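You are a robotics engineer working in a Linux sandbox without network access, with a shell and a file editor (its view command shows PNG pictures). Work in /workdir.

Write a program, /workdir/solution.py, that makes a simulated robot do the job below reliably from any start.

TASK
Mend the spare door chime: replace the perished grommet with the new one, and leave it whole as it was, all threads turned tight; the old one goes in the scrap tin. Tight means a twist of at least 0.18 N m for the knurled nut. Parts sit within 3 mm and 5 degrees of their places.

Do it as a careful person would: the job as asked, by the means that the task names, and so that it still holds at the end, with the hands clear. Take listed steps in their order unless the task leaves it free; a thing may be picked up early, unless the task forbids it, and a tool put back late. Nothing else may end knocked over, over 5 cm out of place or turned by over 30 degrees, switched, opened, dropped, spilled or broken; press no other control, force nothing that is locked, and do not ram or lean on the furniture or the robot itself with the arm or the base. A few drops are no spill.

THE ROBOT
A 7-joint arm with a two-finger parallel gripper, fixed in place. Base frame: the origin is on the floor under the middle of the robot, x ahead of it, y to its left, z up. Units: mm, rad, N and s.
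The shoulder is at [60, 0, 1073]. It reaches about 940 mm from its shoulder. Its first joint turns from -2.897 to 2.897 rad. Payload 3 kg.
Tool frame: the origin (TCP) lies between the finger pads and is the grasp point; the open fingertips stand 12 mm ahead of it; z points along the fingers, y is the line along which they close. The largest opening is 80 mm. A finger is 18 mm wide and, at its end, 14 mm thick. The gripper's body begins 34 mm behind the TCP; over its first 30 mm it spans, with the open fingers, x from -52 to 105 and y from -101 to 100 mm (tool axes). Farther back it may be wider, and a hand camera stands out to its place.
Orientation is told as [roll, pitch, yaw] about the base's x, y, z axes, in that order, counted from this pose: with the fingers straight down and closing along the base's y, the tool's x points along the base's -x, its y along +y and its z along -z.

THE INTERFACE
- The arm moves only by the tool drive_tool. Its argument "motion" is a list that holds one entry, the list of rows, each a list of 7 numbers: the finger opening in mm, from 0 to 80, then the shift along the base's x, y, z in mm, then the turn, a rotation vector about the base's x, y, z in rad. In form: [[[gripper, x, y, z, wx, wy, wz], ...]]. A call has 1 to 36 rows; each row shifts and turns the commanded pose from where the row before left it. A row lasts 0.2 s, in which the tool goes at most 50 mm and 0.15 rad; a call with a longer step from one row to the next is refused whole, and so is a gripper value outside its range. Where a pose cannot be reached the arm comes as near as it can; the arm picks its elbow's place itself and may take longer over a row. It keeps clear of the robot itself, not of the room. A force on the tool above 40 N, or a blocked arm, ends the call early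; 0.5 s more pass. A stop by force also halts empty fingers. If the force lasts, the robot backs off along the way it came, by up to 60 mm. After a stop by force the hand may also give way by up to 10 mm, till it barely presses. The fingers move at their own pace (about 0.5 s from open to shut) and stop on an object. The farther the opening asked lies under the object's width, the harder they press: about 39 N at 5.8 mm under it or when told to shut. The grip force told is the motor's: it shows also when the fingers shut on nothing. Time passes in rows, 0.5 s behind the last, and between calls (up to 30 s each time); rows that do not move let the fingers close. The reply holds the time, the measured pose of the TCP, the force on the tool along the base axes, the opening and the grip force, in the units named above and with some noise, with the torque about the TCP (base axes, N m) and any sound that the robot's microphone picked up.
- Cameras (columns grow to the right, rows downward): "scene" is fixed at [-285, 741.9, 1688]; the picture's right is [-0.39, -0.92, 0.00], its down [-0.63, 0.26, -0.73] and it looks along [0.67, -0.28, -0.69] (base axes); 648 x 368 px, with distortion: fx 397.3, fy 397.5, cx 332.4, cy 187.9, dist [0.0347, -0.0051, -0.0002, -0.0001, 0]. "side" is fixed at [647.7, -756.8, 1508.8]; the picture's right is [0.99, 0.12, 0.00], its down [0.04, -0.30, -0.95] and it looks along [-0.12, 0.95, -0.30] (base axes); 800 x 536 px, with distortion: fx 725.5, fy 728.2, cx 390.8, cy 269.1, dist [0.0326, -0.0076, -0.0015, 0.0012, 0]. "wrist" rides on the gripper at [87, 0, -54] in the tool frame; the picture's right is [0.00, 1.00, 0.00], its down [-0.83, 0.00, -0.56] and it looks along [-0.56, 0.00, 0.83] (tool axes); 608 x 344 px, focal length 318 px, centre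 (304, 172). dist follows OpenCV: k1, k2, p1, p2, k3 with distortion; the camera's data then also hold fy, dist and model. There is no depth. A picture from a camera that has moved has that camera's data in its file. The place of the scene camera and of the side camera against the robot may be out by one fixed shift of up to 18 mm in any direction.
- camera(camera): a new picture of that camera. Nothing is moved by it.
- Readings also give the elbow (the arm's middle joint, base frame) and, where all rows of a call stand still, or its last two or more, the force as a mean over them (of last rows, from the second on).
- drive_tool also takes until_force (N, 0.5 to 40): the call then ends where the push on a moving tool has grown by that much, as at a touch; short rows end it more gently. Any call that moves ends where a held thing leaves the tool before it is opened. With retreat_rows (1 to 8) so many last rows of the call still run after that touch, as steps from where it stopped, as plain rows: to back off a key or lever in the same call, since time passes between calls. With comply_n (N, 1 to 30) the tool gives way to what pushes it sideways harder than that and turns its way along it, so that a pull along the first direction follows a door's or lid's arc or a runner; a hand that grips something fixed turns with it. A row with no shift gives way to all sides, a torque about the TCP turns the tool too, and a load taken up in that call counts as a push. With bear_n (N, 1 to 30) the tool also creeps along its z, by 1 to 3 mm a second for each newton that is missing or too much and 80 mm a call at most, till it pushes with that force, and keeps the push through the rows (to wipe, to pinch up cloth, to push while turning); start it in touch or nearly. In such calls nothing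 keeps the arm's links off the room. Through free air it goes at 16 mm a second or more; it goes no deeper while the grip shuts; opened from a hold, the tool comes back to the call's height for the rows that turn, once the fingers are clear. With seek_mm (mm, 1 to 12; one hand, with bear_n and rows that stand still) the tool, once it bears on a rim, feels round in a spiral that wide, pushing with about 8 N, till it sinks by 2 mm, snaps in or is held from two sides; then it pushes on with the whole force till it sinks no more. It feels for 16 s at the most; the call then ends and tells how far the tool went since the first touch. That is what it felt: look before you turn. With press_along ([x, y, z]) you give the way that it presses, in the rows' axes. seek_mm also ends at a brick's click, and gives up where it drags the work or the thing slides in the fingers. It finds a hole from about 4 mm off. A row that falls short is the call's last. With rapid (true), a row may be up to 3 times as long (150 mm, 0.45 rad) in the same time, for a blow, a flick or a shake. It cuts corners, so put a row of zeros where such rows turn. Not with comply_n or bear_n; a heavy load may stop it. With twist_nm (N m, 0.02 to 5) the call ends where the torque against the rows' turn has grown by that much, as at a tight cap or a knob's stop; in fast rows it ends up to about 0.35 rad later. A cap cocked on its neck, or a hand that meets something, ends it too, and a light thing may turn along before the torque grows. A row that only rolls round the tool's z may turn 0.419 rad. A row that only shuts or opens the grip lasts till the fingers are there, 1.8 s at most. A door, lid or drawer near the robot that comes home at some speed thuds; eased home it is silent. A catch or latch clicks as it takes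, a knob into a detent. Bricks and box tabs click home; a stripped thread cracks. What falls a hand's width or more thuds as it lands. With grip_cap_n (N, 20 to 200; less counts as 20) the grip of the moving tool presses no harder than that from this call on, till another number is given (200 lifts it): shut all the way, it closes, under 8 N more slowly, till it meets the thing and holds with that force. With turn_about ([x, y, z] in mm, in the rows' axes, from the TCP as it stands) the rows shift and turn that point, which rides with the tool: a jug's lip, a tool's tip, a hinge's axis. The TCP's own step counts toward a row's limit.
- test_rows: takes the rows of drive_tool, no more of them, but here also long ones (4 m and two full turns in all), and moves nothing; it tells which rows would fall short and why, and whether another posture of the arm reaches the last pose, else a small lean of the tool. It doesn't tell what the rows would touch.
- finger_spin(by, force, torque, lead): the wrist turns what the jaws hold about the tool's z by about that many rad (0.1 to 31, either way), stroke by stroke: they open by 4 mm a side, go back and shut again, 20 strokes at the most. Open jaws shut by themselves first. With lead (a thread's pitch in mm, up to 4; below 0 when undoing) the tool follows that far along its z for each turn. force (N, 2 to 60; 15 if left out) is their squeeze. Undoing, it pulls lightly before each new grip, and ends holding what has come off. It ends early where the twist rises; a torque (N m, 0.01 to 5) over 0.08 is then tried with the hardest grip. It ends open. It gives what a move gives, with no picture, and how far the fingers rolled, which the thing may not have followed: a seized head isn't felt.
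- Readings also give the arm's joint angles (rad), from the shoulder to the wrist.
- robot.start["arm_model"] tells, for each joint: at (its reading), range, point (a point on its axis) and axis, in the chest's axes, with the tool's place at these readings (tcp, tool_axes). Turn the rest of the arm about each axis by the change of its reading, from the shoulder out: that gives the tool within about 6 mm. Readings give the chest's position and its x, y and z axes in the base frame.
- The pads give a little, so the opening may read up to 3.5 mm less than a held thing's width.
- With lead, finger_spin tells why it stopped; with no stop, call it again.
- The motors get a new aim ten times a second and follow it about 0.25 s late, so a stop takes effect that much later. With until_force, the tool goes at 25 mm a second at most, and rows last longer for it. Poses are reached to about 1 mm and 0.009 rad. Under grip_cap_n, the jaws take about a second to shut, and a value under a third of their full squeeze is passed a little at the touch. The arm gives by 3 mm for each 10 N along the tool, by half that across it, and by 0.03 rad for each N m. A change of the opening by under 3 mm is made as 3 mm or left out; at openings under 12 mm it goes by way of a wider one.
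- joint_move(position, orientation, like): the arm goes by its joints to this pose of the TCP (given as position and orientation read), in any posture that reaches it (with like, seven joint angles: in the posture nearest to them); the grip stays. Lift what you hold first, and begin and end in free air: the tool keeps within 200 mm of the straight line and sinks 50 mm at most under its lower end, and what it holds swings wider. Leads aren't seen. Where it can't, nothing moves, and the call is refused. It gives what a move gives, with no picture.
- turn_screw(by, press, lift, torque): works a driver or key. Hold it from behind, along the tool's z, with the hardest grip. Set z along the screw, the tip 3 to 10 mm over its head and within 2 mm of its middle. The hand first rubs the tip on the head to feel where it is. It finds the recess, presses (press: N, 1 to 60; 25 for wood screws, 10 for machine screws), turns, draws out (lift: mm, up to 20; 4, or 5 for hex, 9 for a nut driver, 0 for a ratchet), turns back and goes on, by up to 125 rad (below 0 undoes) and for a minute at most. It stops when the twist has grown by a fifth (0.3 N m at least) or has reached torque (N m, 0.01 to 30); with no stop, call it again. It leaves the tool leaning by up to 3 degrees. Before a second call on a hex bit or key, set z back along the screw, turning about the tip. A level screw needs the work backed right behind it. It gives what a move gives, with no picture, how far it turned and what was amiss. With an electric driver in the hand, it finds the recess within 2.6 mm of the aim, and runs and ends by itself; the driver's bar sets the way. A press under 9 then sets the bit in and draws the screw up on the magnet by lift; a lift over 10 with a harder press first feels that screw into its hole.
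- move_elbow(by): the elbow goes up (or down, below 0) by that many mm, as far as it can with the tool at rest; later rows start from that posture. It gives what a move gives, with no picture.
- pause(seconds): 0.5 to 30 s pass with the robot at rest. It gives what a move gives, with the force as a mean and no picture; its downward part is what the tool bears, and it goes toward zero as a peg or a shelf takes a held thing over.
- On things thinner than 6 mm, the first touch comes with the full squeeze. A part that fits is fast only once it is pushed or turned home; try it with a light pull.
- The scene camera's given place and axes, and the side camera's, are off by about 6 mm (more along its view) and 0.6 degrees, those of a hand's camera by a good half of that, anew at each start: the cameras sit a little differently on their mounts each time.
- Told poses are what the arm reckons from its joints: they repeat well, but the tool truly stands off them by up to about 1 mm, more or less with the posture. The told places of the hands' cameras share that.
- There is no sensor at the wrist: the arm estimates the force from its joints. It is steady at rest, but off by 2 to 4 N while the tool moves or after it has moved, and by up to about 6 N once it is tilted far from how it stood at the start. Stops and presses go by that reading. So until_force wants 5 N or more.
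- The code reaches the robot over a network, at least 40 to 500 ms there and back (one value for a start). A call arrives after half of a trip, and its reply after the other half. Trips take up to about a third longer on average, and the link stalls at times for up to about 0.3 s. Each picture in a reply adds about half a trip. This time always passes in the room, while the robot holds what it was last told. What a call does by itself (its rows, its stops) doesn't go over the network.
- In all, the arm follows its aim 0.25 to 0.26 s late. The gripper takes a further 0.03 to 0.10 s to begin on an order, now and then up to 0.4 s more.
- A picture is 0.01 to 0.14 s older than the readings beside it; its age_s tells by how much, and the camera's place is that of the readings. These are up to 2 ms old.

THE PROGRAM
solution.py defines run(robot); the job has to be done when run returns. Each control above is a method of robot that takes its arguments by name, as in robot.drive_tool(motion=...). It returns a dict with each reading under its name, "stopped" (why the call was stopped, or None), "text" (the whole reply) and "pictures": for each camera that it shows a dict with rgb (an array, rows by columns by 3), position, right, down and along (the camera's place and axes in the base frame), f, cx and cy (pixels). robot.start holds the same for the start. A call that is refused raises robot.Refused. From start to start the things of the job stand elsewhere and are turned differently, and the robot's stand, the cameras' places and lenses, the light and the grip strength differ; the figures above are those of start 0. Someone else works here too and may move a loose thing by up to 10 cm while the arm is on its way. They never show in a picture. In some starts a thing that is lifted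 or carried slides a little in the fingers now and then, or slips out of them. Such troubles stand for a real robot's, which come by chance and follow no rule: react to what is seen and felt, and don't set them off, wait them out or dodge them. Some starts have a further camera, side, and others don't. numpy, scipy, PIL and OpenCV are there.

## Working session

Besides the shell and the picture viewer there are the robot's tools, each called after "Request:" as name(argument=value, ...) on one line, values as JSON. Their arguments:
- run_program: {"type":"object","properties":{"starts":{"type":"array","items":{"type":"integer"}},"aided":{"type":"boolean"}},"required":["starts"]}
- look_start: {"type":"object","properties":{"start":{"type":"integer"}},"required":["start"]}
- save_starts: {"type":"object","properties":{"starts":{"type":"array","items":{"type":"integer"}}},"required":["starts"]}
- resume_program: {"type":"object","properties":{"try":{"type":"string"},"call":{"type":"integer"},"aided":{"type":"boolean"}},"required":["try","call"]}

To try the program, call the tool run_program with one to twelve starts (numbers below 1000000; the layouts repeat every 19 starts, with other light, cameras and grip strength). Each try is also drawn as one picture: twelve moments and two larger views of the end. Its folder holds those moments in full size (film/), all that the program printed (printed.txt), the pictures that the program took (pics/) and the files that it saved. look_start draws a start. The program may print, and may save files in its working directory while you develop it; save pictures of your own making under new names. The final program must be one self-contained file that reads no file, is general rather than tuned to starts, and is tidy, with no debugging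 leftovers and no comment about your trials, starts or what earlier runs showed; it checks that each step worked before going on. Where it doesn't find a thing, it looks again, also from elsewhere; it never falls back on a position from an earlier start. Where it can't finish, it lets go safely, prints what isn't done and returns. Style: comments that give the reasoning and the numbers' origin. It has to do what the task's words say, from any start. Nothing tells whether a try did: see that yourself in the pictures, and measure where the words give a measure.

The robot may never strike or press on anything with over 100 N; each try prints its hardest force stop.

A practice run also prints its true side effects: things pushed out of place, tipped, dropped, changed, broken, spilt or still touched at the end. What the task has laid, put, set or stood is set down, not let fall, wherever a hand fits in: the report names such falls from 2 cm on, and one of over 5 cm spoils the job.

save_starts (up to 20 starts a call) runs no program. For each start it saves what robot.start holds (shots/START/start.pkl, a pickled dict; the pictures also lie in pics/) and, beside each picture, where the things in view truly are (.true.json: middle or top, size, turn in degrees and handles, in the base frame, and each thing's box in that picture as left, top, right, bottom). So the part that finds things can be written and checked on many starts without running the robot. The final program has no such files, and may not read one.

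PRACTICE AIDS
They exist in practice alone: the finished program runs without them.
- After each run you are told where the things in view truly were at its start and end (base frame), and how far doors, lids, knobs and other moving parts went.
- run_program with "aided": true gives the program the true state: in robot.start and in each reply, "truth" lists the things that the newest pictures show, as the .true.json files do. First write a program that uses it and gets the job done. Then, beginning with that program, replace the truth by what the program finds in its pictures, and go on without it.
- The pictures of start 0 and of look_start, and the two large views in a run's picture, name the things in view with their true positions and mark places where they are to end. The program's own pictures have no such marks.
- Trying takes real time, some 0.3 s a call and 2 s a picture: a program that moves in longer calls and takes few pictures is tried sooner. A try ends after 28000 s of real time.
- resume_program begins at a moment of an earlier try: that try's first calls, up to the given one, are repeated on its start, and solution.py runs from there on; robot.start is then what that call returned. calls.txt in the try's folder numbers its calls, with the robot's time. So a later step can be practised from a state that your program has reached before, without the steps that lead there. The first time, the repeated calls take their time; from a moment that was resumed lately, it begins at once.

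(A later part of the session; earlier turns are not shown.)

```bash
cd /workdir/dev; wc -l src/*.py devtail.py; cat build.sh; cat src/a_base.py
```

```text
  211 src/a_base.py
  244 src/b_view.py
  214 src/c_parts.py
  119 src/d_bench.py
  414 src/e_hand.py
  350 src/f_job.py
   84 devtail.py
 1636 total
#!/bin/sh
cd /workdir/dev
if [ "$1" = final ]; then cat src/*.py > ../solution.py; else cat src/*.py devtail.py $1 > ../solution.py; fi
python3 -m py_compile ../solution.py && wc -l ../solution.py
"""Mend the door chime: swap its perished grommet for the new one.

The chime is taken apart from the top (nut, cover, two keeper caps, tone bar,
old grommet) and built up again in the reverse order, as its sheet shows.

All places are in the work frame unless said otherwise: the origin is on the
bench top under the chime's stud, x runs along the chime to the right, y away
from the robot and z up. Units are mm, rad and N.
"""
from functools import cached_property

import cv2
import numpy as np
from scipy import ndimage
from scipy.spatial.transform import Rotation

UP = np.array([0., 0., 1.])
FINGERS_DOWN = np.diag([-1., 1., -1.])
FACING = np.pi / 2       # hand yaw with its camera on the robot's side
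SHOULDER = np.array([60., 0., 1073.])       # base frame
TIPS = 12.               # the fingertips stand this far ahead of the TCP
LENS = np.array([87., 0., -54.])            # hand camera, tool frame


class Trouble(Exception):
    """A step did not work; the text says what was seen or felt."""


class Slipped(Trouble):
    """The held part is no longer between the fingers."""


def turn(vector):
    return Rotation.from_rotvec(vector).as_matrix()


def about_z(angle):
    return turn(UP * angle)


def attitude(yaw, tilt=0.):
    """Tool axes; the fingers close level, and tilt > 0 raises the camera."""
    return about_z(yaw) @ turn([0., tilt, 0.]) @ FINGERS_DOWN


def unit(vectors):
    size = np.linalg.norm(vectors, axis=-1, keepdims=True)
    return vectors / np.maximum(size, 1e-9)


def wrap(angle, period=2 * np.pi):
    return (angle + period / 2) % period - period / 2


def at_height(point, z):
    return np.array([point[0], point[1], z], float)


def apart(a, b):
    """Distance between two places, seen from above."""
    return float(np.hypot(a[0] - b[0], a[1] - b[1]))


class Frame:
    """The work frame in the base frame, and the hand camera's mount error."""

    def __init__(self, values):
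        self.values = np.array(values, float)
        self.mount_turn, self.mount_shift = self.values[:3], self.values[3:6]
        self.origin, self.heading = self.values[6:9], self.values[9]
        self.axes = about_z(self.heading)

    def from_base(self, point):
        return (point - self.origin) @ self.axes

    def to_base(self, point):
        return self.axes @ point + self.origin


BASE = Frame(np.zeros(10))


class Arm:
    """Straight-line moves to poses given as place, yaw and tilt."""

    ROW_TURN = 0.12      # of the 0.15 rad that a row may turn
    # Joint 7 reads about (bearing from the shoulder - yaw) and runs from
    # -3.65 to 2.08, so the yaw stays within 2.86 of (bearing + 0.785).
    YAW_MIDDLE = 0.785

    def __init__(self, robot):
        self.robot, self.frame = robot, BASE
        self.held_width = None
        self.read(robot.start)
        self.opening = self.width
        self.resync()

    def read(self, reply):
        self.reply = reply
        self.width = reply['width']
        self.heard = ' '.join(line for line in reply['text'].splitlines()
                              if line.startswith('heard'))
        return reply

    @property
    def position(self):
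        return self.frame.from_base(np.array(self.reply['position']))

    @property
    def axes(self):
        told = Rotation.from_euler('xyz', self.reply['orientation'])
        return self.frame.axes.T @ told.as_matrix() @ FINGERS_DOWN

    @property
    def force(self):
        return np.array(self.reply['ft_force']) @ self.frame.axes

    def bearing(self, point):
        return np.arctan2(*(point - self.frame.from_base(SHOULDER))[1::-1])

    def resync(self):
        """Take the measured pose as the commanded one."""
        self.aim, self.aim_axes = self.position, self.axes
        yaw = np.arctan2(-self.aim_axes[0, 1], self.aim_axes[1, 1])
        by_joint = self.bearing(self.aim) - self.reply['joint angles'][6]
        self.yaw = by_joint + wrap(yaw - by_joint)
        self.tilt = np.arcsin(self.aim_axes[2, 0])

    def set_frame(self, frame):
        change = about_z(self.frame.heading - frame.heading)
        self.aim = frame.from_base(self.frame.to_base(self.aim))
        self.aim_axes = change @ self.aim_axes
        self.yaw += wrap(self.frame.heading - frame.heading)
        self.frame = frame
        self.yaw = self.unwind(self.aim, self.yaw)

    def unwind(self, position, yaw):
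        """The same yaw, wound so as to lie between joint 7's stops."""
        middle = self.bearing(position) + self.YAW_MIDDLE
        return middle + wrap(yaw - middle)

    def rows(self, poses, step, row_turn):
        """Rows from the commanded pose through the given ones."""
        rows = []
        here, axes = self.frame.to_base(self.aim), self.frame.axes @ self.aim_axes
        start = np.array([*self.aim, self.yaw, self.tilt])
        for position, yaw, tilt in poses:
            end = np.array([*position, yaw, tilt])
            count = max(1, np.linalg.norm((end - start)[:3]) / step,
                        np.linalg.norm((end - start)[3:]) / row_turn)
            for pose in np.linspace(start, end, int(np.ceil(count)) + 1)[1:]:
                # Each row makes up for the rounding of the one before it.
                shift = (self.frame.to_base(pose[:3]) - here).round(1)
                spin = Rotation.from_matrix(
                    self.frame.axes @ attitude(*pose[3:]) @ axes.T).as_rotvec().round(3)
                rows.append([float(x) for x in (self.opening, *shift, *spin)])
                here, axes = here + shift, turn(spin) @ axes
            start = end
        return rows

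    def can_reach(self, poses):
        rows = self.rows(poses, 250., 0.5)[:36]
        return 'would fall short' not in self.robot.test_rows(motion=[rows])

    def drive(self, rows, **options):
        """Run rows; False if they were stopped."""
        for first in range(0, len(rows), 36):
            self.read(self.robot.drive_tool(motion=[rows[first:first + 36]],
                                            **options))
            if self.held_width and self.width < self.held_width - 8:
                self.held_width = None
                self.resync()
                raise Slipped('the part left the fingers')
            if self.reply['stopped']:
                return False
        return True

    def follow(self, poses, step=45., give=6.):
        """Go through poses; `give` is how far short the tool may end."""
        if self.drive(self.rows(poses, step, self.ROW_TURN)):
            self.aim, self.yaw, self.tilt = poses[-1]
            self.aim_axes = attitude(self.yaw, self.tilt)
            if np.linalg.norm(self.position - self.aim) < give:
                return
        self.resync()
        raise Trouble(self.reply['stopped'] or 'the arm fell short of a pose')

    def shift(self, by, **options):
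        self.follow([(self.aim + by, self.yaw, self.tilt)], **options)

    def feel_to(self, z, force=6., step=2.):
        """Sink or rise to height z; True if something resisted on the way."""
        goal = at_height(self.aim, z)
        rows = self.rows([(goal, self.yaw, self.tilt)], step, self.ROW_TURN)
        arrived = self.drive(rows, until_force=force)
        self.aim = goal if arrived else at_height(goal, self.position[2])
        self.aim_axes = attitude(self.yaw, self.tilt)
        return not arrived

    def rest(self, rows=2):
        self.drive([[float(self.opening)] + [0.] * 6] * rows)

    def set_fingers(self, opening):
        self.opening, self.held_width = opening, None
        self.rest()

    def look(self):
        # A picture may be 0.14 s old, and the arm creeps just after a move.
        self.rest(1)
        picture = self.robot.camera(camera='wrist')['pictures']['wrist']
        return View(picture, self.frame, self.width)
```

```bash
cd /workdir/dev; cat src/b_view.py src/c_parts.py
```

```text
# ------------------------------------------------------------------ pictures

def sample(image, pixels):
    """Interpolated values at (column, row) places; zero outside the image."""
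    flat = pixels.reshape(-1, 2).astype(np.float32)
    grid = np.resize(flat, (len(flat) // 1024 + 1, 1024, 2))
    values = cv2.remap(image, grid, None, cv2.INTER_LINEAR)
    depth = image.shape[2:]
    return values.reshape(-1, *depth)[:len(flat)].reshape(
        pixels.shape[:-1] + depth)


def finger_points(opening):
    """Corners of the two fingers in the tool frame."""
    # (z, half width, thickness): a finger grows thicker towards its root.
    sections = (TIPS, 9, 14), (-8, 9, 16), (-36, 11, 28)
    return np.array([[(x, side * (opening / 2 + y), z)
                      for z, half, thick in sections
                      for x in (-half, half) for y in (0, thick)]
                     for side in (-1, 1)], float)


class View:
    """A picture and its camera's pose in a frame."""

    def __init__(self, picture, frame, opening=None):
        self.picture, self.frame, self.opening = picture, frame, opening
        told = np.transpose([picture[k] for k in ('right', 'down', 'along')])
        told = Rotation.from_matrix(told).as_matrix()
        self.position = frame.from_base(picture['position']
                                        + told @ frame.mount_shift)
        self.axes = frame.axes.T @ told @ turn(frame.mount_turn)
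        self.edge_maps, self.likeness = {}, {}

    def moved_to(self, frame):
        return View(self.picture, frame, self.opening)

    def pixels(self, rays):
        """Pixel places of points given in the camera's own axes."""
        camera = self.picture
        flat = rays[..., :2] / np.maximum(rays[..., 2:], 1e-3)
        if 'dist' in camera:
            # The radial terms are enough for the fixed cameras' rough use.
            square = np.minimum((flat ** 2).sum(-1, keepdims=True), 2.)
            k1, k2 = camera['dist'][:2]
            flat = flat * (1 + k1 * square + k2 * square ** 2)
        focal = camera['f'], camera.get('fy', camera['f'])
        return flat * focal + (camera['cx'] - 0.5, camera['cy'] - 0.5)

    def project(self, points):
        return self.pixels((points - self.position) @ self.axes)

    @cached_property
    def rgb(self):
        return self.picture['rgb'].astype(np.float32)

    @cached_property
    def clear(self):
        """1 where the picture is not covered by the fingers."""
        mask = np.ones(self.rgb.shape[:2], np.float32)
        if self.opening is not None:
            # The camera's right, down and along in tool axes, as specified.
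            axes = np.transpose([(0, 1, 0), (-.83, 0, -.56), (-.56, 0, .83)])
            for finger in finger_points(self.opening):
                rays = (finger - LENS) @ axes - self.frame.mount_shift
                shape = self.pixels(rays @ turn(self.frame.mount_turn))
                hull = cv2.convexHull(shape.round().astype(np.int32))
                cv2.fillConvexPoly(mask, hull, 0.)
        return cv2.erode(mask, np.ones((7, 7)), borderValue=0)

    @cached_property
    def tint(self):
        """Log red/green, log blue/green and log brightness of each pixel."""
        # The added 8 grey levels keep the grain in dark places from counting.
        red, green, blue = cv2.split(np.log(
            cv2.GaussianBlur(self.rgb, (0, 0), 0.8) + 8))
        return cv2.merge([red - green, blue - green, green])

    def edges(self, blur):
        """Structure tensor (xx, xy, yy) of the log colours at one scale."""
        if blur not in self.edge_maps:
            smooth = cv2.GaussianBlur(np.log(self.rgb + 24), (0, 0), blur)
            dy, dx = (d * blur for d in np.gradient(smooth, axis=(0, 1)))
            self.edge_maps[blur] = cv2.merge([
                (a * b).sum(-1) for a, b in ((dx, dx), (dx, dy), (dy, dy))])
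        return self.edge_maps[blur]


# ----------------------------------------------------------------- the chime
# Its sizes were measured from hand camera pictures and by touch.

BOARD_TOP = 12.
BOARD = (-128, 128, -165, 85)                    # x from, to, y from, to
LABEL = (-115.2, 115.2, -93.5, -76.3)            # white, on the board
FLANGE, FLANGE_TOP = (-95, 95, -70, 70), 14.5    # of the chime's base
PLATE_TOP = 22.                                  # the grommets lie on it
SHELL, SHELL_TOP = (-92, 92, -67, 67), 61.1      # the cover
RIB, RIB_TOP = (-60, 60, -20, 20), 75.
STRIPES = [(-70, 70, side * y - 1.42, side * y + 1.42)
           for side in (-1, 1) for y in (32.42, 41.42, 50.42)]
STUD_TOP = 85.


def corners(rectangle, z=0.):
    x0, x1, y0, y1 = rectangle
    return np.array([(x0, y0, z), (x1, y0, z), (x1, y1, z), (x0, y1, z)], float)


def outline(rectangle, z, spacing):
    """Points on a level rectangle's sides, and their outward normals."""
    points, normals = [], []
    ends = corners(rectangle, z)
    for start, end in zip(ends, np.roll(ends, -1, axis=0)):
        count = max(1, int(np.linalg.norm(end - start) / spacing))
        points += list(np.linspace(start, end, 2 * count + 1)[1::2])
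        normals += [np.cross(unit(end - start), UP)] * count
    return np.array(points), np.array(normals)


def match_chime(view, middle, reach, cell, headings, bench):
    """Best (correlation, frame) of the closed chime in one picture.

    The picture is laid flat at the heights of the board and of the cover,
    and both layers are correlated at once with the chime's light and dark
    fields. Blue is used: in it wood is dark and white is bright.
    """
    layers = ((BOARD_TOP, [((-128, 128, -165, -70), .25), (LABEL, .8)]),
              (SHELL_TOP, [(SHELL, 1.), (RIB, .15)]
               + [((-70, 70, y - 10, y + 10), .7) for y in (-41.4, 41.4)]))
    steps = np.arange(-reach, reach, cell)
    x, y = np.meshgrid(middle[0] + steps, middle[1] + steps)
    blue = view.rgb[..., 2].copy()
    flats = [sample(blue, view.project(np.dstack([x, y, 0 * x + bench + z])))
             for z, _ in layers]
    half = int(210 / cell)
    best = -1., BASE
    for heading in headings:
        patterns = np.zeros((len(layers), 2 * half + 1, 2 * half + 1), 'f4')
        for pattern, (_, fields) in zip(patterns, layers):
            for field, shade in fields:
                shape = (corners(field) @ about_z(heading).T)[:, :2]
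                cv2.fillConvexPoly(pattern, ((shape / cell + half) * 16)
                                   .astype(np.int32), shade, shift=4)
        masks = (patterns > 0).astype('f4')
        patterns = (patterns - patterns.sum() / masks.sum()) * masks
        product, total, squares = (
            sum(cv2.filter2D(flat ** power, -1, kernel)
                for flat, kernel in zip(flats, kernels))
            for power, kernels in ((1, patterns), (1, masks), (2, masks)))
        # 10 grey levels of added spread keep even surfaces from scoring.
        spread = squares - total ** 2 / masks.sum() + 100 * masks.sum()
        score = product / np.sqrt(spread * (patterns ** 2).sum())
        # The label's side is the one that faces the robot.
        score[y * np.cos(heading) - x * np.sin(heading) < 200] = -1
        top = np.unravel_index(score.argmax(), score.shape)
        if score[top] > best[0]:
            best = score[top], Frame([0] * 6 + [x[top], y[top], bench, heading])
    return best


def chime_edges(closed):
    """Points on sharp edges of the chime, with normals to the lighter side."""
    fields = [(LABEL, BOARD_TOP, -1)]
    fields += ([(stripe, SHELL_TOP, 1) for stripe in STRIPES] if closed
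               else [(FLANGE, FLANGE_TOP, -1)])
    lines = [(*outline(field, z, 9.), sign) for field, z, sign in fields]
    return (np.vstack([points for points, _, _ in lines]),
            np.vstack([normals * sign for _, normals, sign in lines]))


def measure_edges(view, points, normals, search):
    """Find each edge within `search` px; gives (points, pixels, normals)."""
    pixels = view.project(points)
    along = unit(view.project(points + np.cross(normals, UP)) - pixels)
    across = along[:, ::-1] * (1, -1)
    lighter = ((view.project(points + normals) - pixels) * across).sum(1)
    across *= np.sign(lighter)[:, None]
    steps = np.arange(-search - 2, search + 2.1, 0.25)
    line = pixels[:, None] + steps[:, None] * across[:, None]
    profile = sum(ndimage.map_coordinates(
        view.rgb[..., 2], (line + k * along[:, None]).T[::-1], order=1).T
        for k in (-1, 0, 1)) / 3
    slope = ndimage.gaussian_filter1d(profile, 2.5, order=1) * 4
    before, here, after = slope[:, 7:-9], slope[:, 8:-8], slope[:, 9:-7]
    peaks = here * (here >= before) * (here > after)
    top = (np.arange(len(points)),
           (peaks * np.exp(-0.5 * (steps[8:-8] / search) ** 2)).argmax(1))
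    bend = np.minimum(before[top] - 2 * here[top] + after[top], -1e-6)
    offset = steps[8:-8][top[1]] + 0.125 * (before[top] - after[top]) / bend
    # Grain makes slopes of 1 to 3 grey levels a pixel, the edges 15 and more.
    good = (peaks[top] > 6) & (sample(view.clear, pixels) > 0.9)
    return points[good], (pixels + offset[:, None] * across)[good], across[good]


def snap_to_edges(view, frame, points, normals):
    """The frame, shifted by up to 18 mm to where the edges fit best.

    The stripes repeat every 9 mm, so a local fit alone could end one off.
    """
    steps = np.arange(-18, 18.1, 1.)
    shifts = np.array([(x, y, 0) for x in steps for y in steps])
    view = view.moved_to(frame)
    blue = view.rgb[..., 2].copy()
    light, dark = (view.project(points + shifts[:, None] + side * normals)
                   for side in (1.4, -1.4))
    contrast = np.tanh((sample(blue, light) - sample(blue, dark)) / 40)
    best = (contrast * sample(view.clear, dark)).sum(1).argmax()
    return Frame([*frame.values[:6], *frame.to_base(shifts[best]),
                  frame.heading])


def fit_frame(views, frame, leeway, closed=True):
    """Fit the chime's edges in hand camera views; gives (frame, share).

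    `leeway` says how far each of the frame's ten values is expected to be
    out; `share` is the part of the edge points in view that then fit.
    """
    points, normals = chime_edges(closed)
    basis = np.diag(leeway)[np.flatnonzero(leeway)]
    change, identity = np.zeros(len(basis)), np.eye(len(basis))
    views = [view.moved_to(snap_to_edges(view, frame, points, normals))
             for view in views]

    def misses(trial):
        tried = Frame(frame.values + trial @ basis)
        return np.concatenate([
            ((view.moved_to(tried).project(p) - pixels) * across).sum(1)
            for view, (p, pixels, across) in zip(views, found)])

    for search in (4, 3, 2, 2):
        found = [measure_edges(view, points, normals, search) for view in views]
        for scale in (16, 2, 0.5):      # Gauss-Newton, with Cauchy weights
            miss = misses(change)
            slopes = np.transpose([(misses(change + 1e-3 * step) - miss) / 1e-3
                                   for step in identity])
            weighed = slopes.T / (1 + (miss / scale) ** 2)
            change -= np.linalg.solve(weighed @ slopes + identity,
                                      weighed @ miss + change)
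        fitted = Frame(frame.values + change @ basis)
        views = [view.moved_to(fitted) for view in views]
    seen = sum(sample(view.clear, view.project(points)).sum() for view in views)
    return fitted, (abs(misses(change)) < 1.5).sum() / max(seen, 30)


# ----------------------------------------------------------------- the parts
# Tints as in View.tint, measured against the white of the cover. They held
# to 0.03 in colour and 0.3 in brightness under all the lights seen.

WHITE = (0., 0.02, -0.1)
WOOD = (0.17, -0.29, -0.3)
BRASS = (0.27, -1.04, -0.8)
STEEL = (0., 0.03, -0.5)
RED = (1.05, -0.13, -1.25)
TAN = (0.23, -0.32, -0.75)
BLACK = (0., 0.1, -1.3)
GREEN = (-0.39, -0.13, -0.95)


def likeness(tints, tint):
    """From 0 to 1: how much the tints look like the given one."""
    # Stronger colours vary more with shade and gloss.
    colour = 0.06 + 0.2 * np.hypot(tint[0], tint[1])
    off = (tints - np.float32(tint)) / np.float32((colour, colour, 0.7))
    return np.exp(-0.5 * (off ** 2).sum(-1))


def circle(radius, z, degrees):
    """Points on a level circle, and their tangents."""
    x, y = np.cos(np.radians(degrees)), np.sin(np.radians(degrees))
    return np.c_[radius * x, radius * y, 0 * x + z], np.c_[-y, x, 0 * x]


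def sides(rectangle, z, spacing):
    points, normals = outline(rectangle, z, spacing)
    return points, np.cross(UP, normals)


class Shape:
    """How a part looks and what room it takes, about its own middle.

    edges: lists of (points, tangents); inside, outside: points that have and
    that lack its tint; solids: clouds whose hulls it fills; grips: the
    middles of the places to hold it by, each `grip_size` wide and high.
    """
    round = through = False

    def __init__(self, size, tint, edges, inside, outside, solids,
                 grips=((0, 0, 0),), grip_size=None):
        self.size, self.tint, self.solids = np.array(size, float), tint, solids
        self.grips = np.array(grips, float)
        self.grip_width, self.grip_height = grip_size or size[1:]
        self.points, self.tangents = map(np.vstack, zip(*edges))
        self.inside, self.outside = np.vstack(inside), np.vstack(outside)


class Round(Shape):
    """A short cylinder, drawn with its top and its x side to the camera."""
    round = True

    def __init__(self, diameter, height, tint, through=False):
        self.through = through      # a hole right through: either way up
        r, z = diameter / 2, height / 2
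        whole, near = np.arange(0, 360, 20), np.arange(-70, 71, 20)
        flanks = np.array([(0.1 * r, side * r, level * z)
                           for side in (-1, 1) for level in (-0.5, 0.5)])
        # The rims are rounded a little.
        edges = [circle(r - 0.3, z - 0.2, whole), circle(r - 0.3, 0.2 - z, near),
                 (flanks, [UP] * 4)]
        if through:
            edges.append(circle(3., z, whole[::3]))
        super().__init__(
            (diameter, diameter, height), tint, edges,
            [circle(0.7 * r, z, whole[::2])[0], circle(r, 0, near[1:-1])[0]],
            [circle(r + 3, z, near + 180)[0], circle(r + 3, -z, near)[0]],
            [np.vstack([circle(r, level, whole)[0] for level in (-z, z)])])


def block(rectangle, bottom, top):
    return np.vstack([corners(rectangle, bottom), corners(rectangle, top)])


def bar_shape(length, peg, tint):
    face = -length / 2, length / 2, -10, 10
    holes = [(points + (x, 0, 0), tangents) for x in (-peg, peg)
             for points, tangents in [circle(3.2, 3, np.arange(0, 360, 45))]]
    ends = [(np.array([(x, y, 3) for x in face[:2] for y in (-7, -3, 3, 7)]),
             [(0, 1, 0)] * 8)]
    # Held in its middle, the hand's body would come down on the stud.
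    return Shape((length, 20, 6), tint, [sides(face, 3, 8)] + holes + ends,
                 [outline(np.add(face, (3, -3, 4, -4)), 3, 12)[0]],
                 [outline(np.add(face, (-6, 6, -6, 6)), 0, 12)[0]],
                 [block(face, -3, 3)], grips=((-27, 0, 0), (27, 0, 0)))


def cover_shape():
    shell, rib = SHELL_TOP - 45, RIB_TOP - 45       # its middle sits 45 high
    ends = np.array([(x, (stripe[2] + stripe[3]) / 2, shell)
                     for stripe in STRIPES for x in stripe[:2]])
    return Shape((184, 134, 60), WHITE,
                 [sides(stripe, shell, 30) for stripe in STRIPES]
                 + [sides(RIB, rib, 8), (ends, [(0, 1, 0)] * len(ends))],
                 [outline((-78, 78, -57, 57), shell, 20)[0]],
                 [outline((-54, 54, -15, 15), rib, 12)[0]],
                 [block(SHELL, -30, shell), block(RIB, shell, rib)],
                 grips=[(0, 0, rib - 6)], grip_size=(40, 12))


def tin_shape():
    rim = sides((-50, 50, -37.5, 37.5), 14, 7)
    straight = abs(rim[0][:, :2]).sum(1) < 78       # its corners are round
    walls = [(-50, 50, -37.5, -34), (-50, 50, 34, 37.5),
             (-50, -46, -37.5, 37.5), (46, 50, -37.5, 37.5)]
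    return Shape((100, 75, 28), GREEN, [(rim[0][straight], rim[1][straight])],
                 [outline((-44, 44, -31, 31), 14, 12)[0]],
                 [outline((-58, 58, -45, 45), 0, 12)[0]],
                 [block(wall, -14, 14) for wall in walls]
                 + [block((-50, 50, -37.5, 37.5), -14, -10)])


NUT = Round(26, 15, BRASS)      # up to its rim; a 2 mm dome lies above that
CAP = Round(17, 14, WHITE)
NEW, PERISHED, SOUND = (Round(26, 11, tint, through=True)
                        for tint in (RED, TAN, BLACK))
COVER, TIN = cover_shape(), tin_shape()
# name, shape, y of its middle, x of its pegs
BARS = (('long bar', bar_shape(160, 46, BRASS), -42., 46.),
        ('short bar', bar_shape(132, 38, STEEL), 42., 38.))


class Part:
    """A loose thing and where it was last seen; no centre while it is lost."""

    def __init__(self, name, shape, centre=None):
        self.name, self.shape = name, shape
        self.home = None if centre is None else np.array(centre, float)
        self.centre, self.axes = self.home, np.eye(3)
        self.last_known = np.zeros(3)

    @property
    def lean(self):
        return np.arccos(np.clip(self.axes[2, 2], -1, 1))

    @property
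    def yaw(self):
        return np.arctan2(self.axes[1, 0], self.axes[0, 0])

    def lose(self, near):
        self.centre, self.last_known = None, near


class Sight:
    """Finds the poses of shapes in views."""

    def __init__(self, views):
        spots = np.array([(x, y, SHELL_TOP) for x in (-80, 80)
                          for y in (-40, 0, 40)])
        self.white = np.median(np.vstack([
            sample(view.tint, pixels)[sample(view.clear, pixels) > 0.9]
            for view in views for pixels in [view.project(spots)]]), axis=0)
        self.random = np.random.default_rng(0)

    def like(self, view, tint):
        if tint not in view.likeness:
            view.likeness[tint] = likeness(view.tint - self.white, tint)
        return view.likeness[tint]

    def rate(self, view, shape, centres, axes, blur):
        """How well each pose explains the view's edges and tints, 0 to 1."""
        if shape.round:
            toward, up = view.position - centres, axes[:, :, 2]
            up = up * np.where((toward * up).sum(1) < 0, -1, 1)[:, None]
            side = unit(np.cross(up, toward))
            axes = np.stack([np.cross(side, up), side, up], axis=2)
        origins = ((centres - view.position) @ view.axes)[:, None]
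        turned = axes.transpose(0, 2, 1) @ view.axes

        def pixels(points):
            return view.pixels(origins + points @ turned)

        def mean(values, places, unseen):
            seen = sample(view.clear, places)
            return (values * seen + unseen * (1 - seen)).mean(1)

        places = pixels(shape.points)
        x, y = unit(pixels(shape.points + shape.tangents) - places).T
        xx, xy, yy = sample(view.edges(blur), places).T
        across = np.sqrt(abs(xx * y * y - 2 * xy * x * y + yy * x * x))
        along = np.sqrt(abs(xx * x * x + 2 * xy * x * y + yy * y * y))
        # An edge half counts at a slope of 0.06: some 10 % in brightness.
        edge = np.maximum(across - along, 0).T
        edge = mean(edge / (edge + 0.06), places, 0.35)
        like = self.like(view, shape.tint)
        inside, outside = (mean(sample(like, places), places, 0.4) for places
                           in (pixels(shape.inside), pixels(shape.outside)))
        return 0.65 * edge + 0.35 * inside * (1 - 0.6 * outside)

    def fit(self, views, shape, centres, axes, spread, basis=np.eye(3)):
        """Best (rating, centre, axes) near the given poses.

        The best poses are bred with ever smaller changes, first on blurred
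        edges, then on sharp ones. `spread` is the size of the first changes:
        three shifts and three turns, along and about the axes of `basis`.
        """
        centres, axes = np.reshape(centres, (-1, 3)), np.reshape(axes, (-1, 3, 3))
        for scale in 0.8 ** np.arange(17):
            blur = 2.5 if scale > 0.4 else 1.1
            rating = np.mean([self.rate(view, shape, centres, axes, blur)
                              for view in views], axis=0)
            best = np.argsort(-rating)[:20]
            result = rating[best[0]], centres[best[0]], axes[best[0]]
            parents = np.resize(best, 320)
            change = self.random.normal(size=(320, 6)) * spread * scale
            change[:20] = 0
            centres = centres[parents] + change[:, :3] @ basis.T
            axes = turn(change[:, 3:] @ basis.T) @ axes[parents]
        return result
```

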